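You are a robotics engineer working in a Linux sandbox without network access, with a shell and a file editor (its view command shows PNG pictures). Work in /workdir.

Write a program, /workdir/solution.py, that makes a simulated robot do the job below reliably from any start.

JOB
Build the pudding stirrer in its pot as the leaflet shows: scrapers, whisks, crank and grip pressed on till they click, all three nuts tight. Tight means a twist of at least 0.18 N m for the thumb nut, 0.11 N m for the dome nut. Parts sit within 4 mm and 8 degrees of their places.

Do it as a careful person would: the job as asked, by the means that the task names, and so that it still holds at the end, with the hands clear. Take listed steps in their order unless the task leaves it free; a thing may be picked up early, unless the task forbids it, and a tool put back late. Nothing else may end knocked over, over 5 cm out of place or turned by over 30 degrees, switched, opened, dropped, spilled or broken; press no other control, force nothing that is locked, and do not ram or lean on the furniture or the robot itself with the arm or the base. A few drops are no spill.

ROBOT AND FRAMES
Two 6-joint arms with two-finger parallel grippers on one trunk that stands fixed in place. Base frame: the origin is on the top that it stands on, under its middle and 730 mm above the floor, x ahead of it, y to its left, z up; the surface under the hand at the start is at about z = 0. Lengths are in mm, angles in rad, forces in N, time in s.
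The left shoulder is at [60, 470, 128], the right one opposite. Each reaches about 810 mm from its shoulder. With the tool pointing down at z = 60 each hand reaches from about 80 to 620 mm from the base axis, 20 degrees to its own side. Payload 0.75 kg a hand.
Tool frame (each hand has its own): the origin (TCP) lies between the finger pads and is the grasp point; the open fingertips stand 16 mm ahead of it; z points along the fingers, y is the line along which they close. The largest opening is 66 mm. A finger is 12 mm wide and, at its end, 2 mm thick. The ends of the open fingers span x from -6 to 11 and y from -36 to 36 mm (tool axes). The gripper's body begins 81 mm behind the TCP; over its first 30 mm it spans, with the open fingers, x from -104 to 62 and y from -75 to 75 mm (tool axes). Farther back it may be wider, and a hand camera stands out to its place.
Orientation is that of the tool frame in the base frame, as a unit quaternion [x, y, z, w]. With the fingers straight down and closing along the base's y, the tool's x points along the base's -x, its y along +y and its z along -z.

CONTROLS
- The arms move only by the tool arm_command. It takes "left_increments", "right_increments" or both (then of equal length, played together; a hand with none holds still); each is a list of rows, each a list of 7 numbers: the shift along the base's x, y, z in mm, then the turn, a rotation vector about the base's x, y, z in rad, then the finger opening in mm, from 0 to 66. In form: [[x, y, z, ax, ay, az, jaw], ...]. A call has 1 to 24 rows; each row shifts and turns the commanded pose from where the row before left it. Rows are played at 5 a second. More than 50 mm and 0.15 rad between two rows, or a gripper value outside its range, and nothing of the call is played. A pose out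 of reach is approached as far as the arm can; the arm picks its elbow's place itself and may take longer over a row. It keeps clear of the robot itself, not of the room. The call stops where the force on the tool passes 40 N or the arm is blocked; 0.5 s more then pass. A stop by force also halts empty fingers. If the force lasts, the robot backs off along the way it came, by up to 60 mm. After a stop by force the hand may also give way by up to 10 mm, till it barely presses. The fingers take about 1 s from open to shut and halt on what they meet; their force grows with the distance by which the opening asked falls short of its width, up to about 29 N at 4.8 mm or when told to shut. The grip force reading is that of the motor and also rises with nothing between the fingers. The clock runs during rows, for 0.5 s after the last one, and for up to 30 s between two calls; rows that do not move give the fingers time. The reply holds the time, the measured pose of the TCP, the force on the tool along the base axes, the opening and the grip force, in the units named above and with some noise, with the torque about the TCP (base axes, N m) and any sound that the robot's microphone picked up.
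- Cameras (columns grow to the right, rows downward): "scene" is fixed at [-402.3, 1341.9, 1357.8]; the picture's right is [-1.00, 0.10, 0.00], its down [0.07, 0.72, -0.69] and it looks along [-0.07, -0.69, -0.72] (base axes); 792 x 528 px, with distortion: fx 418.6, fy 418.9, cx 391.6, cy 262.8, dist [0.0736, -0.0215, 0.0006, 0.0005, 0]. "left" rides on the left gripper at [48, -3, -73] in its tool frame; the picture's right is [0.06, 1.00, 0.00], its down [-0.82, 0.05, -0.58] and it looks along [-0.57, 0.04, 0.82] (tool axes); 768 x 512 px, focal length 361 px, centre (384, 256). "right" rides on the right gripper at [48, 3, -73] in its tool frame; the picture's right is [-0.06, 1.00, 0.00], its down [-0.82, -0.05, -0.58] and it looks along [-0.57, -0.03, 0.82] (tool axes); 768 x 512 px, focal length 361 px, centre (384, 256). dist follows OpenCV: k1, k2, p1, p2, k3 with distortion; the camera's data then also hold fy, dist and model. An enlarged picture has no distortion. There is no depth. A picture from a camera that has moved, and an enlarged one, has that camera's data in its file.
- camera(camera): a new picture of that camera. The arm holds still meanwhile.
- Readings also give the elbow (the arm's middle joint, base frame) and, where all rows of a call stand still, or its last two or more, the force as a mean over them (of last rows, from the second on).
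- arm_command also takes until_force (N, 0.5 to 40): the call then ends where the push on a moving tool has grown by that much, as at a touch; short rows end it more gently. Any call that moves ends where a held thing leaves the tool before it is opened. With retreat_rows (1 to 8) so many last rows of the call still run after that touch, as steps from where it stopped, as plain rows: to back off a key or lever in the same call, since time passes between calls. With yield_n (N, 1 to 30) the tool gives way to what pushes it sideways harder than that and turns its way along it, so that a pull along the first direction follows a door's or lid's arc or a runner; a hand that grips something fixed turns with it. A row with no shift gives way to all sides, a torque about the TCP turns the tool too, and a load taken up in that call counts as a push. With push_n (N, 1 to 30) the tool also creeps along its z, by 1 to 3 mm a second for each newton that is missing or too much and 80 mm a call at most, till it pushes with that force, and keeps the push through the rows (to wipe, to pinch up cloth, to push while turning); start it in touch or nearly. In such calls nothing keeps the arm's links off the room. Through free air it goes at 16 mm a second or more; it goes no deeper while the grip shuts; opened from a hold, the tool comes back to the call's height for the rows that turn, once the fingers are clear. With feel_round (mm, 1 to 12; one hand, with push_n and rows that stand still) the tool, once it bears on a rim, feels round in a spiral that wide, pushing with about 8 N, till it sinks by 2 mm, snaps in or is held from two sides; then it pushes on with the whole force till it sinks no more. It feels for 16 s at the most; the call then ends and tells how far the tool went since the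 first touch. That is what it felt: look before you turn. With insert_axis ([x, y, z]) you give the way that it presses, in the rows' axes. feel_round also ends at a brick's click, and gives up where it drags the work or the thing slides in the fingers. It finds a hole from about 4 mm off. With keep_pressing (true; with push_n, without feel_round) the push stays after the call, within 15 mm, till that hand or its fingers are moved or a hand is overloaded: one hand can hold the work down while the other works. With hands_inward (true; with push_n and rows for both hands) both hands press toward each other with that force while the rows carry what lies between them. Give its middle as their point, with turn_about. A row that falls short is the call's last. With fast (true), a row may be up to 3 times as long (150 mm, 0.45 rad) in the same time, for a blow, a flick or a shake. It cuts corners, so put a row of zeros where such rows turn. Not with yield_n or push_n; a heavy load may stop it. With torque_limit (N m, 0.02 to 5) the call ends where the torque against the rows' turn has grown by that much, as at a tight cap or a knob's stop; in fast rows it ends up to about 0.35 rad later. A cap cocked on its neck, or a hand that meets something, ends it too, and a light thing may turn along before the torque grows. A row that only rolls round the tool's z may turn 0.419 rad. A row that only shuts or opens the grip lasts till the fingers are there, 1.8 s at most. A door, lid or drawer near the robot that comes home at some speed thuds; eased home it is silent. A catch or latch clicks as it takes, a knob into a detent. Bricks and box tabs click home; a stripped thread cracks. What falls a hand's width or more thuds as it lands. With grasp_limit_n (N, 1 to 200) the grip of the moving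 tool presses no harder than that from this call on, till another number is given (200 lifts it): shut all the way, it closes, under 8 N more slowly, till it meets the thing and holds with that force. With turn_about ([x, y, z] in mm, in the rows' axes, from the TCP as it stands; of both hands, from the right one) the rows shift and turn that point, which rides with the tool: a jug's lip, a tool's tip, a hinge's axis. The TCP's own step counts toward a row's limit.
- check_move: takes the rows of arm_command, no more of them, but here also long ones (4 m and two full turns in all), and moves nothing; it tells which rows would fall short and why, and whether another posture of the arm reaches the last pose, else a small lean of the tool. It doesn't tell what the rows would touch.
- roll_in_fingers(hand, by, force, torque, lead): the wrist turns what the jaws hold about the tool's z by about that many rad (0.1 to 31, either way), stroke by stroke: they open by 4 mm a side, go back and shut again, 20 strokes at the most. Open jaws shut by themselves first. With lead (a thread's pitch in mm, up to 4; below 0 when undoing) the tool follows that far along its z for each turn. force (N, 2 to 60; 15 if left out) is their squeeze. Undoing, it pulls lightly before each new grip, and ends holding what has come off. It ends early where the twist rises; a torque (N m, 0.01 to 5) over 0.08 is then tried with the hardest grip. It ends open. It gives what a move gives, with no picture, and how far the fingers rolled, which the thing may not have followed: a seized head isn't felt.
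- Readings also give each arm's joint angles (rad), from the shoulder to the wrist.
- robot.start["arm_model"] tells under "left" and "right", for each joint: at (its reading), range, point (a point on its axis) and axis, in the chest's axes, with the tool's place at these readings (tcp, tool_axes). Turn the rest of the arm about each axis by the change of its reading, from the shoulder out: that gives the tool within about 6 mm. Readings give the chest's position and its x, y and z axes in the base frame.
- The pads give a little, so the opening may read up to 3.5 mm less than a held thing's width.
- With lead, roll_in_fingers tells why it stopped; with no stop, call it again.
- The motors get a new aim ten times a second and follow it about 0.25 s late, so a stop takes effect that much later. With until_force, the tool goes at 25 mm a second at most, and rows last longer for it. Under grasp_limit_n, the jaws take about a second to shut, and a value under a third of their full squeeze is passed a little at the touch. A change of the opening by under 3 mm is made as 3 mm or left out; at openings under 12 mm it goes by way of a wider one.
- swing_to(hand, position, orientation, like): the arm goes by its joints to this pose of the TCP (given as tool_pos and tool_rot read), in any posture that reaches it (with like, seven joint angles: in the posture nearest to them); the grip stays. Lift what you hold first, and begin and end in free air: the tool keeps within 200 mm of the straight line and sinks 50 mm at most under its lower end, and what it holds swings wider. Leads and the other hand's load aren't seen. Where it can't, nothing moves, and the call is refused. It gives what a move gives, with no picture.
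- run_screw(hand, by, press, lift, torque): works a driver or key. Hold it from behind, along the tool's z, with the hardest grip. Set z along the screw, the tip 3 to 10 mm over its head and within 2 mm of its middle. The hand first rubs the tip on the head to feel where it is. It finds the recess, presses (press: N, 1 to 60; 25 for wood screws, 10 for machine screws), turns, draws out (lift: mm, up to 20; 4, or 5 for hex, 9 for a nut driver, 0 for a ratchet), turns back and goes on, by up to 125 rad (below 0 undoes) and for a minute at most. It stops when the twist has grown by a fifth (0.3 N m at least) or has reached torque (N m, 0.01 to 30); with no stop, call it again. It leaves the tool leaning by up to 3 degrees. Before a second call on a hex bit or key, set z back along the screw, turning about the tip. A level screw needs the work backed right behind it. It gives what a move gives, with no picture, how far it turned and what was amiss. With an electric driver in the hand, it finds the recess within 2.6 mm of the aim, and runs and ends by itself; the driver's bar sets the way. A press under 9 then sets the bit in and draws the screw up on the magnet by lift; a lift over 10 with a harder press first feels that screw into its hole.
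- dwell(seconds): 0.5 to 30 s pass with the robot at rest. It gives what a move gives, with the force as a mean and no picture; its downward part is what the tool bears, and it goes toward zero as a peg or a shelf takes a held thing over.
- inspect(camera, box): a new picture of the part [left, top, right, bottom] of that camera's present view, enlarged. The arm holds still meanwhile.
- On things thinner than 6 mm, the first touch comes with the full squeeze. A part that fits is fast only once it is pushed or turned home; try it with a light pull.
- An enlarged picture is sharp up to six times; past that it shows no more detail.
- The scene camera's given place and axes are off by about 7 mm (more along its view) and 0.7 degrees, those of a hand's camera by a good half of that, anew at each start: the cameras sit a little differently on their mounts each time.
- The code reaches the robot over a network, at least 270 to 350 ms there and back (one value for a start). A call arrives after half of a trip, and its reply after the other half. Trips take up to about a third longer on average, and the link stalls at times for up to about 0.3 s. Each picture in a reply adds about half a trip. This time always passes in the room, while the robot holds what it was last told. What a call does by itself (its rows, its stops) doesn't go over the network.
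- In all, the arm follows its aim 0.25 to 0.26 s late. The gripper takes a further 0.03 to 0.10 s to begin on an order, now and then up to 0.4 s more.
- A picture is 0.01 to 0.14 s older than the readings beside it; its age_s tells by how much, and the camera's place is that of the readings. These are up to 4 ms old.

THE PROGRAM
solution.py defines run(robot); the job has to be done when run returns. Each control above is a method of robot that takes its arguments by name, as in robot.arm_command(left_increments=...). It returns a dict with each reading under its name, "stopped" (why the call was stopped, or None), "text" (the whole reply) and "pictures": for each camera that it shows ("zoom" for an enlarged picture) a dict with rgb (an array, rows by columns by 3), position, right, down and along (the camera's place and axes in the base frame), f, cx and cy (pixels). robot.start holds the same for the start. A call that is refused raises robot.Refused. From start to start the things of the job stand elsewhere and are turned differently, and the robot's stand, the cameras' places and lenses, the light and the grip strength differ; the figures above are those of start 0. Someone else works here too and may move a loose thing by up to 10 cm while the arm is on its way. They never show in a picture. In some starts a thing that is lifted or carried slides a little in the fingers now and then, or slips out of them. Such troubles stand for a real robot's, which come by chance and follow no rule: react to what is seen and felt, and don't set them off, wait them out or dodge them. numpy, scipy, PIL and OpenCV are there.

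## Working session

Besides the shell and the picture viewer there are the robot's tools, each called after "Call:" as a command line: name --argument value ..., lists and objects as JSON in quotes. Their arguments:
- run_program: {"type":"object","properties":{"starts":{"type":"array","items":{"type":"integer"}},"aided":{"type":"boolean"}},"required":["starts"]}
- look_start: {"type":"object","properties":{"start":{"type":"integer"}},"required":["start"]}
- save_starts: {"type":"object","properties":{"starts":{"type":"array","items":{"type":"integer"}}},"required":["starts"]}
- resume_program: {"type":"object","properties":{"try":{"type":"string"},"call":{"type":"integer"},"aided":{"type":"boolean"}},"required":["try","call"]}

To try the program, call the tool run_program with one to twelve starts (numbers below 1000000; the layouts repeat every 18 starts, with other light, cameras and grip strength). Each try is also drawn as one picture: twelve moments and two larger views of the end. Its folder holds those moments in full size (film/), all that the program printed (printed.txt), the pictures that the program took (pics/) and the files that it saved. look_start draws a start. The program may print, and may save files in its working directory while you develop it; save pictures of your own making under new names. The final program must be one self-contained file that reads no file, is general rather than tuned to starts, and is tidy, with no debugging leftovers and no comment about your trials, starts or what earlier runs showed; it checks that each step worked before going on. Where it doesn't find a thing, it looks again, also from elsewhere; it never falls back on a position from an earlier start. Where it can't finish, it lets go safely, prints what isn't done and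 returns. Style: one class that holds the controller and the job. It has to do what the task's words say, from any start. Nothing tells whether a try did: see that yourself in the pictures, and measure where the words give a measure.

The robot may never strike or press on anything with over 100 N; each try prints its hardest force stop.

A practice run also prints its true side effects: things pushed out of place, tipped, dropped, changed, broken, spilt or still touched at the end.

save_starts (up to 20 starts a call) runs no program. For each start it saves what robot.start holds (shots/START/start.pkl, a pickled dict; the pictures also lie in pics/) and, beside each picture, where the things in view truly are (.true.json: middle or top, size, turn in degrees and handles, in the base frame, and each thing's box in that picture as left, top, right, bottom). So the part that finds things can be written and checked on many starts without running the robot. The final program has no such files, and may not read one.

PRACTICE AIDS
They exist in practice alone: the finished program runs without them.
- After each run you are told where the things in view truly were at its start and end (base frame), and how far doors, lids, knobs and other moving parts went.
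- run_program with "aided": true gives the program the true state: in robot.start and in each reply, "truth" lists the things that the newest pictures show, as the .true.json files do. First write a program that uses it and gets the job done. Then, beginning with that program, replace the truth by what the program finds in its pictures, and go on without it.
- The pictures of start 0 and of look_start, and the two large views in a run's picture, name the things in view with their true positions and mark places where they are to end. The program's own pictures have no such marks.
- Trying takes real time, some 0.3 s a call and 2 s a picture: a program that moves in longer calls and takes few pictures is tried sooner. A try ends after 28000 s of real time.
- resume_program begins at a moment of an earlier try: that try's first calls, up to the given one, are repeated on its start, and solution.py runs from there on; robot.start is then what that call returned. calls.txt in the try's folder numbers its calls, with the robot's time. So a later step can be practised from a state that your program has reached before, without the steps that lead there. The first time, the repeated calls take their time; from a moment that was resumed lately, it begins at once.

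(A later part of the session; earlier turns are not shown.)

```bash
cd /workdir && cat src/70_assembly.py src/90_job.py
```

```text
    # ------------------------------------------------------------ putting parts on

    def way_down(self, hand):
        """Straight down, in the axes in which the robot takes its orders."""
        arm = self.arms[hand]
        motion = np.linalg.solve(jacobian(arm.side, arm.joints + arm.offset), np.r_[-Z @ arm.base[:3, :3], 0, 0, 0])
        return unit(jacobian(arm.side, arm.joints)[:3] @ motion)

    def feel_home(self, hand, seat, force):
        """Feel round for the hole, then push; tells how far over its seat the part is then."""
        self.order(hand, [np.zeros(6)] * 6, push_n=force, feel_round=3.0, insert_axis=self.way_down(hand).tolist())
        return self.gap(hand, seat)

    def push(self, hand):
        """Bear straight down on what the hand touches, harder and harder till it clicks, and ease off again."""
        arm, count = self.arms[hand], 0
        bend = -jacobian(arm.side, arm.joints + arm.offset)[2] / JOINT_STIFFNESS
        row = 2.5 * jacobian(arm.side, arm.joints) @ bend
        while not self.clicked and arm.force[2] < 31 and count < 24:
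            self.order(hand, [row] * 2)
            count += 2
        self.order(hand, [-2 * row] * (count // 2))

    def hover(self, hand, job, seat):
        """Carry the held part to just over where it meets its seat, and measure it there."""
        arm = self.arms[hand]
        sizes, above = KINDS[arm.held.kind], seat @ shift(z=KINDS[arm.held.kind].entry + 4)
        self.arrive(hand, job.guide, shift(z=sizes.clear) @ seat @ inverse(arm.hold))
        self.measure_held(hand)
        if sizes.clear > sizes.entry + 20:
            self.move(hand, shift(z=12) @ above @ inverse(arm.hold), step=8)
        for _ in range(3):
            self.settle(hand, above @ inverse(arm.hold), arm.hold[:3, 3], across=0.6, tries=8)
            if self.measure_held(hand, known=True) < 0.8:
                break

    def slide_on(self, hand, job, seat, loose=2.5):
        """Let the held part down onto its seat; where it catches, feel for the way in."""
        self.hover(hand, job, seat)
        self.slide_down(hand, seat, loose)

    def slide_down(self, hand, seat, loose):
        if self.lower(hand, seat) > loose and self.feel_home(hand, seat, 8) > loose + 1:
            raise Trouble(f"the {self.arms[hand].held.kind} does not go down onto its seat")

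    def stand_in_pot(self, hand, job, seat):
        """Let the held paddle down into the pot, and centre it once more just over the bottom."""
        self.hover(hand, job, seat)
        self.lower(hand, shift(z=18) @ seat, 0.0)
        self.measure_held(hand, known=True)
        hold = self.arms[hand].hold
        self.settle(hand, shift(z=4) @ seat @ inverse(hold), hold[:3, 3], across=0.6)
        self.lower(hand, seat)

    def clip_on(self, hand, job, seat):
        """Push the held part onto its peg, where it should click."""
        arm = self.arms[hand]
        entered = KINDS[arm.held.kind].entry - 8
        self.hover(hand, job, seat)
        if self.lower(hand, seat) > entered:
            self.feel_home(hand, seat, 25)
        if not self.clicked:
            if self.gap(hand, seat) > entered or norm((self.tool(hand) @ arm.hold - seat)[:2, 3]) > 5:
                raise Trouble(f"the {arm.held.kind} has missed its peg")
            self.push(hand)

    def thread_on(self, hand, job, seat):
        """Set the held nut on the start of its thread."""
        self.slide_on(hand, job, seat, KINDS[self.arms[hand].held.kind].entry - 2.5)

    def centre_shaft(self, hand, job, seat):
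        """Put the held bush over the shaft where that stands, and draw it to the hole in the bridge."""
        over_shaft = shift(*(apply(self.the("paddle").place, (0, 0, 120)) - seat[:3, 3])[:2]) @ seat
        self.hover(hand, job, over_shaft)
        self.slide_down(hand, shift(z=22) @ over_shaft, 2.5)
        if self.gap(hand, seat) > 12:
            self.settle(hand, shift(z=15) @ seat @ inverse(self.arms[hand].hold), tries=2)
        self.slide_down(hand, seat, 2.5)

    def sits_right(self, part, seat, loose):
        """Whether a part is on a seat, or at most so far over it, by the poses last measured."""
        off = inverse(seat) @ part.place
        twist = abs(heading(off[:3, 0])) if KINDS[part.kind].symmetry else 0.0
        return (norm(off[:2, 3]) < 3.6 and -3 < off[2, 3] < loose and twist < 0.12
                and angle_between(off[:3, 2], Z) < (0.07 if loose < 4 else 0.2))

    def put_on(self, part, job):
        """Fetch a part, put it on a seat and see that it sits there."""
        self.locate(job.guide)
        hand, seat = self.fetch(part, job)
        self.clicked = False
        job.method(hand, job, job.base.place @ seat)
        self.let_go(hand)
        if self.clicked:
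            part.place = job.base.place @ seat
        else:
            self.locate(part)
            if norm((part.place - job.base.place @ seat)[:2, 3]) > 1.5 or not self.sits_right(part, job.base.place @ seat, job.loose):
                self.locate(job.guide)
            if not self.sits_right(part, job.base.place @ seat, job.loose):
                raise Trouble(f"the {part.kind} does not sit right")
        part.base, part.seat = job.base, seat
        self.put(part, part.place)

    def press_home(self, part):
        """Press a part down with the fingertips till it clicks."""
        self.locate(part)
        height, opening = (HUB, 15.0) if part.kind == "crank" else (BODIES[part.kind].high[2], 2.0)
        top = apply(part.place, (0, 0, height))
        hand, tool = self.easiest_of([tool_pose(top, yaw, lean) @ pose(-TIP) for yaw in YAWS for lean in (0, 0.15)],
                                     opening, self.obstacles(part))
        self.park(OTHER[hand])
        self.arms[hand].jaw = opening
        self.arrive(hand, part, tool @ shift(z=-45))
        self.move(hand, shift(z=16) @ tool, step=12)
        self.settle(hand, shift(z=4) @ tool, TIP, across=0.7, tries=8)
        self.move(hand, shift(z=-3) @ tool, step=2, until_force=6)
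        self.push(hand)
        self.let_go(hand, 0)
        if not self.clicked:
            raise Trouble(f"the {part.kind} has not clicked")

    # ------------------------------------------------------------ nuts

    def twist(self, hand):
        """The torque that the wrist turns a nut on with, its own friction included."""
        return -self.arms[hand].axis @ self.reply[hand + "_ft_torque"]

    def roll(self, hand, angle, step=0.14, sink=0.0, **options):
        """Turn the wrist alone, clockwise from above, while the hand sinks; tells whether nothing stopped it."""
        count = int(abs(angle) / step) + 1
        row = np.r_[sink * self.way_down(hand), angle * self.arms[hand].axis] / count
        return self.order(hand, [row] * count, **options)

    def wind(self, hand, wound):
        """Turn the free wrist to an angle. A wobble on the way shows how far the commanded axis was mistaken."""
        arm = self.arms[hand]
        angle = arm.side * arm.joints[5] - wound
        for part in [angle / 2] * 2 if abs(angle) > 4 else [angle]:
            before, rolled = read_tool(arm, arm.joints)[:3, 2], turn(part * arm.axis)[:3, :3]
            self.roll(hand, part, 0.35, fast=True)
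            if abs(part) > 1.5:
                wobble = read_tool(arm, arm.joints)[:3, 2] - before
                arm.axis = unit(arm.axis + rolled @ np.linalg.lstsq(rolled - np.eye(3), wobble, rcond=0.1)[0])

    def regrip(self, hand, nut, wound, aside=0.0):
        """Open the fingers round a nut, wind the wrist back, see where the nut is and take it."""
        arm, body = self.arms[hand], BODIES[nut.kind]
        self.set_jaw(hand, KINDS[nut.kind].width + 14)
        if (self.tool(hand) - nut.place)[2, 3] < TIP[2] + 2:
            self.move(hand, shift(z=4) @ self.tool(hand))
        self.wind(hand, wound)
        view = self.close_up(hand, body, nut.place)
        place, score = fit_shape(body, pose(nut.place[:3, 3]), [view], self.neighbours(nut), 3.0, THREADED)
        if score < LIKELY:
            raise Trouble(f"the {nut.kind} is not where it should be")
        self.put(nut, place)
        tool = self.tool(hand)
        upright = swing(tool[:3, 2], -Z) @ pose(rotation=tool[:3, :3])
        goal = pose(place[:3, 3]) @ upright @ shift(-aside, 0, -NUT_DEPTH)
        if norm((goal - tool)[:3, 3]) > 1.8 or norm(rotation_between(tool, goal)) > 0.025:
            self.settle(hand, goal, PAD, 0.8, 0.8, 4)
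            self.slacken(hand)
        self.set_jaw(hand, 0.0)
        if abs(arm.width + PAD_GIVE - KINDS[nut.kind].width) > 4:
            raise Trouble(f"the fingers have not got hold of the {nut.kind}")

    def pull_tight(self, hand, nut, torque):
        """Turn a nut on in small steps; tells whether it has taken this torque beyond the wrist's friction."""
        self.regrip(hand, nut, 2.0, 4.0)
        twists = [0.0, 0.0]
        while (len(twists) < 32 and min(twists[-2:]) < 1.65 * torque + WRIST_FRICTION
               and self.roll(hand, 0.03, torque_limit=0.3)):
            twists.append(self.twist(hand))
        return sorted(twists)[-2] > torque + WRIST_FRICTION

    def tighten(self, nut, seat, torque, hands=HANDS):
        """Run a nut down its thread, stroke by stroke, and pull it tight."""
        hand = min(hands, key=lambda each: norm((nut.place - self.arms[each].base)[:2, 3]))
        arm = self.arms[hand]
        tool = tool_pose(nut.place[:3, 3] + NUT_DEPTH * Z, heading((nut.place - arm.base)[:3, 3]))
        arm.jaw = KINDS[nut.kind].width + 14
        self.travel(hand, shift(z=40) @ tool, alone=False)
        self.move(hand, shift(z=25) @ tool, step=12)
        self.slacken(hand)
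        self.wind(hand, -2.7)
        for _ in range(24):
            self.regrip(hand, nut, 2.7)
            gap = (nut.place - nut.base.place @ seat)[2, 3]
            stopped = not self.roll(hand, 5.4, 0.14 if gap > 2.5 else 0.06, 0.9, torque_limit=0.1)
            if gap < 2.5 and (stopped or gap < 0) and self.pull_tight(hand, nut, torque):
                return self.let_go(hand, 14)
        raise Trouble(f"the {nut.kind} does not get tight")

    def tighten_thumb_nut(self, nut):
        self.locate(nut.base)
        self.locate(nut)
        for hand in HANDS:
            if norm((nut.place - self.arms[hand].base)[:2, 3]) > norm((nut.place - self.arms[OTHER[hand]].base)[:2, 3]):
                self.park(hand)
        self.tighten(nut, shift(z=RIM + 12), 0.18)

    def tighten_dome_nut(self, nut):
        """The shaft would turn with the nut, so one hand holds the crank's pin meanwhile."""
        crank, options = nut.base, []
        self.locate(crank)
        self.locate(nut)
        pin, over_nut = apply(crank.place, (CRANK_PIN, 0, 25)), tool_pose(nut.place[:3, 3] + (NUT_DEPTH - 7) * Z, 0)
        for hand, yaw, lean in product(HANDS, YAWS, (1.0, 1.2, 1.4)):
            tool = tool_pose(pin, yaw, lean) @ pose(-PAD)
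            turning = tool_pose(over_nut[:3, 3], heading((over_nut - self.arms[OTHER[hand]].base)[:3, 3]))
            options.append((self.effort(hand, tool, tool @ shift(z=-45))
                            + self.effort(OTHER[hand], turning, shift(z=40) @ turning), hand, tool))
        best = self.easiest(options, 26, self.obstacles(crank) + self.supports + [(ROLLING_HAND, over_nut)])
        if best is None:
            raise Trouble("no hand can hold the crank")
        _, hand, tool = best
        self.park(OTHER[hand])
        self.arms[hand].jaw = 26
        self.arrive(hand, crank, tool @ shift(z=-45))
        self.close_in(hand, tool)
        if not 4 < self.arms[hand].width < 10:
            raise Trouble("the fingers have not got hold of the crank's pin")
        self.tighten(nut, shift(z=HUB), 0.11, [OTHER[hand]])
        self.let_go(hand, 18)
        self.park(hand)

    def square_crank(self, pot, crank, grip):
        """Turn the crank by its grip till it lies along the bridge."""
        for _ in range(6):
            self.locate(pot)
            self.locate(crank)
            error = wrap(heading(pot.place[:3, 0]) - heading(crank.place[:3, 0]))
            if abs(error) < 0.05:
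                return
            error = np.clip(error + 0.01 * np.sign(error), -0.7, 0.7)
            hand, tool = self.easiest_of([grip.place @ grasp for pitch in PITCHES[:3] for grasp in holds("grip", "top", pitch)],
                                         45, self.obstacles(grip, crank))
            arc = [about(crank.place[:3, 3], turn(share * error * Z)) for share in np.arange(1, 7) / 6]
            self.park(OTHER[hand])
            self.arms[hand].jaw = 45
            self.arrive(hand, crank, tool @ shift(z=-45))
            self.close_in(hand, tool)
            tool = self.tool(hand)
            self.move(hand, *[motion @ tool for motion in arc], step=4, rest=2)
            for _ in range(3):
                if norm((arc[-1] @ tool - self.tool(hand))[:2, 3]) > 1:
                    self.move(hand, arc[-1] @ tool, step=2, rest=2)
            before, after = (heading(apply(each, PAD) - crank.place[:3, 3]) for each in (tool, self.tool(hand)))
            self.put(crank, crank.place @ turn((after - before) * Z))
            self.let_go(hand, 16)
        raise Trouble("the crank does not lie along the bridge")

    # ------------------------------------------------------------ the pot

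    def pot_track(self, pot, goal):
        """The room that the pot takes on its way to a goal; there, its handles also bar what is under them."""
        way = goal - pot.place[:3, 3]
        return [(POT_ROOM if share < 1 else POT_SHADOW, pose(share * way) @ pot.place) for share in np.linspace(0, 1, 6)]

    def in_the_way(self, pot, goal):
        """The loose parts that the pot would touch on its way to a goal, or leave no room to take."""
        track = self.pot_track(pot, goal)
        return [part for part in self.parts if part is not pot and part.kind not in ("paddle", "bridge") and (
            clearance(BULKS[part.kind], part.place, track, 10) < 10
            or clearance(BULKS[part.kind], part.place, track[-1:], 32) < 32)]

    def plan_pot(self, pot):
        """The spot to draw the pot to, so that both hands can work over it."""
        found = []
        for x, y in product(range(175, 311, 15), range(-70, 71, 10)):
            cost = -x / 80
            for hand, arm in self.arms.items():
                yaw = heading((x, y) - arm.base[:2, 3])
                cost += self.effort(hand, tool_pose((x, y, 195), yaw))
                cost += min(self.effort(hand, tool_pose((x, y - TANG * arm.side, 135), yaw)), 4) * (hand == "right") / 2
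            found.append((cost, np.array([x, y, pot.place[2, 3]])))
        best = (np.inf, None)
        for cost, goal in sorted(found, key=lambda item: item[0]):
            if cost < best[0] and all(clearance(POT_ROOM, place, self.supports[1:] + self.fixtures, 8) >= 8
                                      for _, place in self.pot_track(pot, goal)):
                best = min(best, (cost + 1.2 * len(self.in_the_way(pot, goal)), goal), key=lambda item: item[0])
        if best[1] is None:
            raise Trouble("there is no spot for the pot within reach of both hands")
        return best[1]

    def clear_track(self, pot, goal):
        for part in self.in_the_way(pot, goal):
            hand = self.holder(part) or self.pick(part)
            self.set_down(hand, hand, self.pot_track(pot, goal))

    def drag(self, hand, goal):
        """Draw what the hand holds over the table. The soft arm trails, so it is led on in parts and then eased."""
        self.move(hand, goal, step=6)
        led = np.zeros(2)
        for _ in range(4):
            behind = (goal - self.tool(hand))[:2, 3]
            if norm(behind) > 6:
                self.move(hand, shift(*0.5 * behind) @ self.tool(hand), step=4)
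                led += 0.5 * behind
        self.move(hand, shift(*-0.8 * (led + (goal - self.tool(hand))[:2, 3])) @ self.tool(hand), step=6)

    def draw_pot(self, pot, goal):
        """Pinch the pot's wall and slide it over the table to a goal."""
        for near in (14, 16, 22, 30):
            self.locate(pot)
            way = (goal - pot.place[:3, 3]) * (1, 1, 0)
            if norm(way) < near:
                return
            self.clear_track(pot, goal)
            options, ahead = [], heading(way) if norm(way) > 40 else np.pi
            for hand, (extra, along), end, lean in product(HANDS, ((0, ahead), (3, ahead + np.pi)), ENDS, PITCHES):
                tool = tool_pose(pot.place[:3, 3] + 83 * level(along) + 67 * Z, along + end * np.pi / 2, lean) @ pose(-PAD)
                options.append((extra + self.effort(hand, tool, tool @ shift(z=-45), pose(way) @ tool), hand, tool))
            best = self.easiest(options, 30, self.obstacles(pot))
            if best is None:
                raise Trouble("no hand can draw the pot")
            _, hand, tool = best
            self.park(OTHER[hand])
            self.arms[hand].jaw = 30
            self.arrive(hand, pot, tool @ shift(z=-45))
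            self.close_in(hand, tool)
            start = self.tool(hand)
            self.drag(hand, pose(way) @ tool)
            self.put(pot, shift(*(self.tool(hand) - start)[:2, 3]) @ pot.place)
            self.let_go(hand, 26)
        raise Trouble("the pot does not follow the hand")

    # ------------------------------------------------------------ the job

    def the(self, kind):
        return next(part for part in self.parts if part.kind == kind)

    def insist(self, step, *arguments):
        """Do a step; after trouble, draw back and do it again."""
        for attempt in range(ATTEMPTS):
            self.mishaps = attempt
            try:
                return step(*arguments)
            except (Trouble, self.robot.Refused) as trouble:
                self.note(trouble)
                self.draw_back(keep=attempt % 2 == 0)
        raise Trouble("it went wrong too often")

    def fit(self, kind, base, seats, method, guide=None, loose=2.0):
        """Put a loose part of some kind on a free one of the seats on a base; the guide shows where that is."""
        middle = BODIES[kind].middle
        taken = [apply(part.seat, middle) for part in self.parts if part.kind == kind and part.base]
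        seats = [seat for seat in seats if all(norm(apply(seat, middle) - spot) > 25 for spot in taken)]
        part = max((part for part in self.parts if part.kind == kind and not part.base), key=lambda each: each.place[2, 3])
        self.insist(self.put_on, part, SimpleNamespace(base=base, seats=seats, method=method, guide=guide or base, loose=loose))
        if kind in CLICKING and not self.clicked:
            self.insist(self.press_home, part)
        return part

    def steps(self):
        """The steps of the job in the leaflet's order, each with its name."""
        pot, paddle, bridge, crank, grip = map(self.the, ("pot", "paddle", "bridge", "crank", "grip"))
        tangs = turned("scraper", [shift(TANG * end, 0, 5) for end in ENDS])
        pins = turned("whisk", [shift(0, PIN * end, 5) for end in ENDS])
        studs = turned("thumb nut", [shift(STUD * end, 0, RIM + 12) for end in ENDS])
        halves = [turn(angle * Z) @ shift(0, 1, 74.5) for angle in (0, np.pi)]
        yield "pot", lambda: self.insist(self.draw_pot, pot, self.plan_pot(pot))
        yield "paddle", lambda: self.fit("paddle", pot, [shift(z=4.5)], self.stand_in_pot, loose=3.0)
        for _ in ENDS:
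            yield "scraper", lambda: self.fit("scraper", paddle, tangs, self.clip_on, loose=14.0)
        for _ in ENDS:
            yield "whisk", lambda: self.fit("whisk", paddle, pins, self.clip_on, loose=11.0)
        yield "bridge", lambda: self.fit("bridge", pot, turned("bridge", [shift(z=RIM)]), self.slide_on)
        yield "bush", lambda: (self.insist(self.locate, paddle),
                               self.fit("bush", bridge, turned("bush", [shift(z=1)]), self.centre_shaft, pot))
        for _ in ENDS:
            yield "thumb nut", lambda: self.insist(self.tighten_thumb_nut,
                                                   self.fit("thumb nut", pot, studs, self.thread_on, loose=10.0))
        yield "lid", lambda: (self.insist(self.locate, pot), self.insist(self.locate, paddle),
                              self.fit("lid", pot, halves, self.slide_on))
        yield "lid", lambda: self.fit("lid", pot, halves, self.slide_on)
        yield "crank", lambda: self.fit("crank", paddle, [shift(z=97.2)], lambda *at: self.slide_on(*at, 4.5), pot, 5.0)
        yield "dome nut", lambda: self.insist(self.tighten_dome_nut, self.fit(
            "dome nut", crank, turned("dome nut", [shift(z=HUB)]), self.thread_on, loose=12.0))
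        yield "grip", lambda: self.fit("grip", crank, turned("grip", [shift(CRANK_PIN, 0, 7.8)]), self.clip_on, loose=16.0)
        yield "crank's turn", lambda: self.insist(self.square_crank, pot, crank, grip)

    def build(self):
        """Do the whole job. Where a step cannot be finished, let go and tell what is left."""
        left = [("everything", None)]
        try:
            self.survey(self.calibrate())
            left = list(self.steps())
            while left:
                left[0][1]()
                self.note(f"{left.pop(0)[0]}: done")
        except (Trouble, self.robot.Refused) as trouble:
            self.note(trouble)
        self.draw_back(keep=False)
        self.note("not done: " + ", ".join(name for name, _ in left) if left else "the stirrer is built")


def run(robot):
    StirrerBuilder(robot).build()
```

```bash
cd /workdir && cat src/50_controller.py src/55_travel.py
```

```text
# ---------------------------------------------------------------- the controller and the job

ATTEMPTS = 5


class Trouble(Exception):
    """A step did not work out."""


@dataclass(eq=False)
class Part:
    """A part as it was last seen; once it is fitted, it has a base and a seat on that."""
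    kind: str
    place: np.ndarray
    base: object = None
    seat: np.ndarray = None


class StirrerBuilder:
    """Drives the robot and builds the stirrer."""

    def __init__(self, robot):
        self.robot = robot
        self.arms = {}
        for hand, side in zip(HANDS, (1, -1)):
            shoulder = pose(np.add(robot.start["arm_model"][hand]["point"][1], robot.start["chest position"]))
            self.arms[hand] = SimpleNamespace(side=side, shoulder=shoulder, base=shoulder, offset=np.zeros(6),
                                              lead=np.zeros(6), axis=-Z, jaw=OPEN, held=None, parked=False)
        self.parts, self.supports, self.fixtures, self.stands = [], [], [], []
        self.random, self.clicked, self.mishaps = np.random.default_rng(0), False, 0
        self.take_readings(robot.start)
        for hand, arm in self.arms.items():
            arm.given_mount = inverse(read_tool(arm, arm.joints)) @ self.camera_pose(robot.start["pictures"][hand])
            arm.mount = arm.given_mount

    def note(self, text):
        print(f"{self.reply['clock']:6.0f} s  {text}")

    # ------------------------------------------------------------ readings and pictures

    def take_readings(self, reply):
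        """Keep a reply; the coarse joint angles are sharpened with the finer tool position."""
        self.reply = reply
        self.clicked |= any(line.startswith("heard") and ("snap" in line or "click" in line)
                            for line in reply["text"].splitlines())
        for hand, arm in self.arms.items():
            joints = np.delete(reply[hand + "_joint angles"], 2)
            tool = read_tool(arm, joints)
            told = pose(reply[hand + "_tool_pos"], Rotation.from_quat(reply[hand + "_tool_rot"]).as_matrix())
            weight = np.r_[[1 / 0.1] * 3, [1 / 0.001] * 3]
            gap = np.r_[told[:3, 3] - tool[:3, 3], rotation_between(tool, told)]
            system = np.vstack([jacobian(arm.side, joints) * weight[:, None], np.eye(6) / 0.0006])
            arm.joints = joints + np.linalg.lstsq(system, np.r_[gap * weight, np.zeros(6)], rcond=None)[0]
            arm.width = reply[hand + "_width"]
            arm.force = np.array(reply[hand + "_wrist_force"], float)

    def tool(self, hand):
        return true_tool(self.arms[hand], self.arms[hand].joints)

    @staticmethod
    def camera_pose(picture):
        left, _, right = np.linalg.svd(np.c_[picture["right"], picture["down"], picture["along"]])
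        return pose(picture["position"], left @ right)

    def photograph(self, hand, box=None):
        """A picture of a hand's camera, or an enlarged part of it, with its calibrated pose."""
        if box is None:
            picture = self.robot.camera(camera=hand)["pictures"][hand]
        else:
            picture = self.robot.inspect(camera=hand, box=[int(edge) for edge in box])["pictures"]["zoom"]
        arm = self.arms[hand]
        joints = solve_chain(arm.side, inverse(arm.shoulder) @ self.camera_pose(picture) @ inverse(arm.given_mount))
        joints = arm.joints if joints is None else arm.joints + wrap(joints - arm.joints)
        tool = true_tool(arm, joints)
        return SimpleNamespace(hand=hand, rgb=picture["rgb"], f=picture["f"], joints=joints, tool=tool,
                               centre=np.array([picture["cx"], picture["cy"]]) - 0.5, pose=tool @ arm.mount,
                               fingers=[(fingers(round(each.width)), tool if each is arm else self.tool(name))
                                        for name, each in self.arms.items()])

    # ------------------------------------------------------------ motion

    def reaches(self, hand, *tools):
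        return all(joints_for(self.arms[hand], tool) is not None for tool in tools)

    def posture(self, hand, tool):
        joints = joints_for(self.arms[hand], tool)
        if joints is None:
            raise Trouble(f"the {hand} hand cannot reach {np.round(tool[:3, 3])}")
        return joints

    def straight_path(self, hand, goal, step, start=None):
        """Joint angles along a straight line to a tool pose, one set for each row."""
        arm, end = self.arms[hand], self.posture(hand, goal)
        start = arm.joints if start is None else start
        origin = true_tool(arm, start)[:3, 3]
        count = int(np.ceil(max(norm(goal[:3, 3] - origin) / step, np.abs(end - start).max() / 0.12, 0.01)))
        path = []
        for share in np.arange(1, count + 1) / count:
            swung = start + share * (end - start)
            between = pose(origin + share * (goal[:3, 3] - origin), true_tool(arm, swung)[:3, :3])
            joints = solve_chain(arm.side, inverse(arm.base) @ between)
            path.append(swung if joints is None else swung + wrap(joints - arm.offset - swung))
        return path

    def order(self, hand, rows, **options):
        """Send rows to an arm, keep track of the axis that they command, and notice a knock or a lost part."""
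        arm = self.arms[hand]
        for first in range(0, len(rows), 24):
            batch = [[*np.array(row, float).tolist(), float(arm.jaw)] for row in rows[first:first + 24]]
            self.take_readings(self.robot.arm_command(**{hand + "_increments": batch}, **options))
            stopped, read = self.reply["stopped"] or "", read_tool(arm, arm.joints)[:3, 2]
            last = re.search(r"row (\d+)", stopped)
            for row in batch[:int(last[1]) - 1] if last else batch:
                arm.axis = apply(turn(row[3:6]), arm.axis)
            if "measured one" in stopped or angle_between(arm.axis, read) > 0.08:
                arm.axis = read
            if stopped:
                arm.lead = np.zeros(6)
            if arm.held and (arm.width < 3 or "left the tool" in stopped):
                part, arm.held = arm.held, None
                part.place = self.tool(hand) @ arm.hold
                part.place = shift(z=-afloat(part.kind, part.place, self.supports)) @ part.place
                raise Trouble(f"the {part.kind} has slipped out of the fingers")
            if stopped and not options:
                raise Trouble(stopped)
            if stopped:
                return False
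        return True

    def play(self, hand, path, rest=0, relax=False, **options):
        """Run a joint path. Each joint's command leads by its friction band, so that it follows at once."""
        arm = self.arms[hand]
        lead, run, arm.parked = arm.lead, np.zeros(6), False
        last, command, rows = arm.joints, read_tool(arm, arm.joints + lead), []
        aims = []
        for joints in path:
            run = np.where(run * (joints - last) >= 0, run, 0) + joints - last
            lead = np.where(np.abs(run) > 0.0012, np.sign(run) * FRICTION_BAND, lead)
            aims.append(joints + lead)
            last = joints
        if relax:
            lead = lead * PITCH_JOINTS
            aims.append(last + lead)
        for aim in (read_tool(arm, joints) for joints in aims):
            row = np.r_[aim[:3, 3] - command[:3, 3], rotation_between(command, aim)]
            pieces = int(max(norm(row[:3]) / 49.5, norm(row[3:]) / 0.148)) + 1
            rows += [row / pieces] * pieces
            command = aim
        if self.order(hand, rows + [np.zeros(6)] * rest, **options):
            slack = np.clip(lead + last - arm.joints, -FRICTION_BAND, FRICTION_BAND)
            arm.lead = np.where(np.abs(run) > 0.006, lead, slack)

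    def move(self, hand, *goals, step=45.0, rest=0, **options):
        """Move along straight lines through tool poses."""
        path = []
        for goal in goals:
            path += self.straight_path(hand, goal, step, path[-1] if path else None)
        self.play(hand, path, rest, **options)

    def settle(self, hand, goal, point=(0, 0, 0), across=0.35, height=1.0, tries=6):
        """Bring a point on the tool to its place; tells how far sideways it is left off.

        Every try comes down along the same short stroke, so friction does the same each time.
        Where the hand comes to bear on something, it aims a little higher.
        """
        arm, highest = self.arms[hand], goal[2, 3] + 5.5
        for attempt in range(tries):
            end = self.posture(hand, goal)
            self.play(hand, [end - share * STROKE for share in (1, 1, 0.6, 0.25, 0)], relax=True)
            tool = self.tool(hand)
            gap, twist = apply(goal, point) - apply(tool, point), rotation_between(tool, goal)
            if norm(gap[:2]) < across and abs(gap[2]) < height and norm(twist) < 0.015:
                break
            bears = arm.force[2] > 7 and gap[2] < -0.5
            arm.lead = arm.lead + (1 if bears else attempt / (attempt + 1)) * (end - arm.joints)
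            goal = shift(z=1.5 - gap[2]) @ goal if bears else goal
            if goal[2, 3] > highest:
                raise Trouble(f"something is in the way of the {hand} hand")
        return norm(gap[:2])

    def slacken(self, hand):
        """Take the lead off the joints, so that the hand does not creep on when it is shaken."""
        arm = self.arms[hand]
        self.order(hand, [-jacobian(arm.side, arm.joints) @ arm.lead])
        arm.lead = np.zeros(6)

    def set_jaw(self, hand, opening):
        self.arms[hand].jaw = min(opening, OPEN)
        self.order(hand, [np.zeros(6)])

    # ------------------------------------------------------------ calibration

    def looking_at(self, hand, target, eye, roll=0.0, row=170):
        """The tool pose that puts the camera at eye and shows target in a row of the picture."""
        mount = self.arms[hand].mount
        sight = unit(mount[:3, :3] @ (0, (row - 256) / 361, 1))
        along = unit(np.subtract(target, eye))
        yaw = heading(along)
        lean = np.arccos(-along[2]) - np.arctan2(-sight[0], sight[2])
        rotation = (turn(roll * along) @ tool_pose((0, 0, 0), yaw, lean))[:3, :3]
        return pose(eye - rotation @ mount[:3, 3], rotation)

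    def find_leaflet(self):
        """The leaflet's plane, from two pictures taken side by side."""
        for hand, aim in (("left", 0.0), ("right", 0.0), ("left", 250.0), ("right", -250.0)):
            side, views = self.arms[hand].side, []
            for y in (170 * side, 90 * side):
                self.move(hand, self.looking_at(hand, (620, aim, 130), np.array([270, y, 310]), row=130), rest=1)
                views.append(self.photograph(hand))
            plane = locate_print(*views)
            if plane is not None and 0.2 < -plane[2, 2] < 0.9:
                return hand, plane
            self.park(hand)
        raise Trouble("the leaflet is not to be seen")

    def calibration_poses(self, hand, plane):
        """Reachable poses high over the table that see the leaflet with very different joint angles."""
        arm, random, found = self.arms[hand], self.random, []
        while len(found) < 150:
            eye = random.uniform((150, -60, 230), (430, 380, 420)) * (1, arm.side, 1)
            tool = self.looking_at(hand, plane[:3, 3], eye, random.uniform(-1.5, 1.5), random.uniform(90, 400))
            joints = joints_for(arm, tool)
            if (joints is not None and tool[2, 3] > 210 and tool[0, 3] < 450 and -tool[2, 2] > 0.35
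                    and unit(plane[:3, 3] - eye) @ plane[:3, 2] > 0.65 and 0.5 < joints[4] < 2.0):
                found.append((joints, tool))
        chosen = [0]
        spread = np.array([joints for joints, _ in found])
        spread /= spread.std(0)
        while len(chosen) < 12:
            chosen.append(np.argmax(norm(spread[:, None] - spread[chosen]).min(1)))
        return [tool for _, tool in sorted((found[k] for k in chosen), key=lambda item: item[0][5])]

    def calibrate(self):
        """Measure the errors of the joints' readings and of the cameras' mounts."""
        self.park("right")
        for _ in range(3):
            first, plane = self.find_leaflet()
            views = []
            for hand in (first, OTHER[first]):
                for tool in self.calibration_poses(hand, plane):
                    self.move(hand, tool, rest=2)
                    views.append(self.photograph(hand))
                self.park(hand)
            features = [print_features(view, plane) for view in views]
            pairs = {(i, j): match_print(features[i], features[j])
                     for i, j in combinations(range(len(views)), 2) if j - i in (1, 2, 4, 7, 11, 16)}
            pairs = {key: pair for key, pair in pairs.items() if len(pair[0])}
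            if len(pairs) >= 40:
                errors, misfit = fit_arms(self.arms, views, pairs, plane)
                self.note(f"calibrated on {len(pairs)} pairs of pictures to {misfit:.2f} px")
                if misfit < 1.0:
                    for hand, arm in self.arms.items():
                        vars(arm).update(vars(adjusted(arm, errors[hand])))
                    return plane
        raise Trouble("the arms could not be calibrated on the leaflet")

    # ------------------------------------------------------------ keeping clear

    def obstacles(self, *but):
        """All that stands on the table and the boards, apart from some parts and from what the hands hold."""
        left_out = [*but, *(arm.held for arm in self.arms.values())]
        return self.fixtures + [(BULKS[part.kind], part.place) for part in self.parts if part not in left_out]

    def arm_bulk(self, hand, joints=None, opening=None):
        """A hand's fingers, housing, forearm and load as placed bodies."""
        arm = self.arms[hand]
        tool, lines = chain(arm.side, (arm.joints if joints is None else joints) + arm.offset)
        elbow, along = lines[2, 0], unit(lines[4, 0] - lines[2, 0])
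        forearm = pose(elbow, np.c_[np.cross(lines[2, 1], along), lines[2, 1], along])
        bulk = [(fingers(round(opening or arm.width)), tool), (HOUSING, tool), (ARM_LINK, forearm)]
        bulk += [(BULKS[arm.held.kind], tool @ arm.hold)] if arm.held else []
        return [(body, arm.base @ place) for body, place in bulk]

    def room(self, hand, tool, others, opening=None, enough=30.0):
        """How far a gripper at this pose keeps from other bodies."""
        opening = self.arms[hand].width if opening is None else opening
        return clearance(fingers(round(opening)), tool, others, clearance(HOUSING, tool, others, enough + 5) - 5)

    def arm_room(self, hand, joints, others, enough, opening=None):
        """How far an arm and its load keep from other bodies."""
        for body, place in self.arm_bulk(hand, joints, opening):
            enough = clearance(body, place, others, enough)
        return enough

    def is_free(self, hand, joints, others, margin):
        return self.arm_room(hand, joints, others, margin) >= margin

    def way_out(self, hand, joints, others, opening=None):
        """A short straight way from a cramped posture into free air: its joint angles, the room at its end,
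        and whether it is safe."""
        arm = self.arms[hand]
        tool, room = true_tool(arm, joints), self.arm_room(hand, joints, others, FREE_AIR, opening)
        slanted = [unit(level(yaw) + rise * Z) for rise in (1.5, 0.3) for yaw in YAWS[::3]]
        best = (-np.inf, [joints], room)
        for direction in (Z, -tool[:3, 2], None, *slanted):
            path, rooms = [joints], [room]
            while rooms[-1] < FREE_AIR and len(path) < 20:
                step = (joints - 0.018 * len(path) * SHOULDER if direction is None
                        else joints_for(arm, pose(8 * len(path) * direction) @ tool))
                if step is None or np.abs(step - path[-1]).max() > 0.15:
                    break
                path.append(step)
                rooms.append(self.arm_room(hand, step, others, FREE_AIR, opening))
            merit = min(min(rooms) - min(room, 12) + 1.5, 0) - 0.5 * (FREE_AIR - rooms[-1])
            best = max(best, (merit, path, rooms), key=lambda way: way[0])
            if merit == 0:
                break
        _, path, rooms = best
        return SimpleNamespace(path=path, room=rooms[-1], safe=min(rooms) > np.clip(room - 1.5, 0, 5.5) and rooms[-1] > 8)

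    def travel(self, hand, goal, rest=0, alone=True):
        """Swing to a pose, by straight ways where it is cramped, with the shoulder lifted as far as obstacles ask."""
        arm = self.arms[hand]
        others = self.supports + self.obstacles() + self.arm_bulk(OTHER[hand])
        opening, last_resort = max(arm.width, arm.jaw), not alone or self.arms[OTHER[hand]].parked
        leaving = self.way_out(hand, arm.joints, others, opening)
        coming = self.way_out(hand, self.posture(hand, goal), others, None if arm.held else arm.jaw)
        start, end = leaving.path[-1], coming.path[-1]
        for margin, lift in product((20.0, 13.0, 7.0) if last_resort else (20.0,), (0.0, 0.12, 0.25, 0.4, 0.6)):
            stops = [start, start - lift * SHOULDER, end - lift * SHOULDER, end] if lift else [start, end]
            path = np.vstack([np.linspace(a, b, int(np.abs((b - a) / JOINT_STEP).max() * 20 / margin) + 2)[1:]
                              for a, b in zip(stops, stops[1:])])
            needs = np.min([way.room - 2 + 5 * np.abs((path - way.path[-1]) / JOINT_STEP).max(1)
                            for way in (leaving, coming)], axis=0).clip(max=margin)
            if coming.safe and all(self.arm_room(hand, joints, others, need, None if arm.held else arm.jaw) >= need
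                                   for joints, need in zip(path, needs)):
                return self.play(hand, [*leaving.path[:0:-2][::-1], *path, *coming.path[:-1:2][::-1]], rest)
        if last_resort:
            raise Trouble(f"the {hand} hand finds no free way to {np.round(goal[:3, 3])}")
        self.park(OTHER[hand])
        return self.travel(hand, goal, rest)

    def park(self, hand):
        arm = self.arms[hand]
        if not arm.parked:
            self.travel(hand, tool_pose((270, 400 * arm.side, 270), -0.3 * arm.side), alone=False)
            arm.parked = True

    # ------------------------------------------------------------ looking

    def close_up(self, hand, body, place, margin=8.0):
        """An enlarged picture of a placed body from where the hand is; None if it is out of view."""
        camera = SimpleNamespace(pose=self.tool(hand) @ self.arms[hand].mount, f=FOCAL, centre=PICTURE / 2)
        corners = apply(place, body.corners)
        pixels = project(camera, corners)
        margin *= FOCAL / norm(corners - camera.pose[:3, 3]).min()
        low, high = np.maximum(pixels.min(0) - margin, 0), np.minimum(pixels.max(0) + margin, PICTURE)
        if (high - low).min() < 10:
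            return None
        size = PICTURE * np.clip(np.ceil(((high - low) / PICTURE).max() * 128), 22, 128) / 128
        corner = np.clip(np.round((low + high - size) / 2), 0, PICTURE - size)
        return self.photograph(hand, None if size[0] > 700 else (*corner, *(corner + size)))

    def viewpoints(self, hand, target, distance, slopes, screens):
        """Three free poses that see a point past some screening bodies, from well spread directions."""
        arm, found, chosen = self.arms[hand], [], []
        for yaw, slope in product(np.arange(20) * np.pi / 10, np.radians(slopes)):
            sight = np.cos(slope) * level(yaw) - np.sin(slope) * Z
            for eye in (target - distance * sight, target - 1.3 * distance * sight):
                tool = self.looking_at(hand, target, eye, row=115)
                joints = joints_for(arm, tool)
                if easy(joints) and tool[0, 3] > 90 and tool[2, 3] > 95:
                    found.append(SimpleNamespace(tool=tool, joints=joints, sight=sight, eye=eye))
                    break
        others = self.obstacles() + self.arm_bulk(OTHER[hand])
        screens = [(body, place) for body, place in screens if depth_inside(body, apply(inverse(place), [target])) < -12]
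        while found and len(chosen) < 3:
            last = chosen[-1].joints if chosen else arm.joints
            best = max(found, key=lambda each: min([norm(each.sight - other.sight) for other in chosen] + [0.95])
                       - 0.004 * np.abs((each.joints - last) / JOINT_STEP).max())
            found = [each for each in found if each is not best]
            if self.is_free(hand, best.joints, others, 28.0) and not any(
                    hidden_by(body, apply(inverse(place), [target]), apply(inverse(place), best.eye))[0]
                    for body, place in screens):
                chosen.append(best)
        return [each.tool for each in chosen]

    def look_at(self, body, place, margin, slopes, screens):
        """Enlarged pictures of a placed body from several sides, by the nearest free hand."""
        target, views = apply(place, body.middle), []
        hand = min(HANDS, key=lambda each: norm(target - self.arms[each].base[:3, 3]) + 1000 * bool(self.arms[each].held))
        self.park(OTHER[hand])
        for tool in self.viewpoints(hand, target, max(215.0, 2.3 * body.radius), slopes, screens):
            self.travel(hand, tool, rest=2)
            views.append(self.close_up(hand, body, place, margin))
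        return [view for view in views if view]
```

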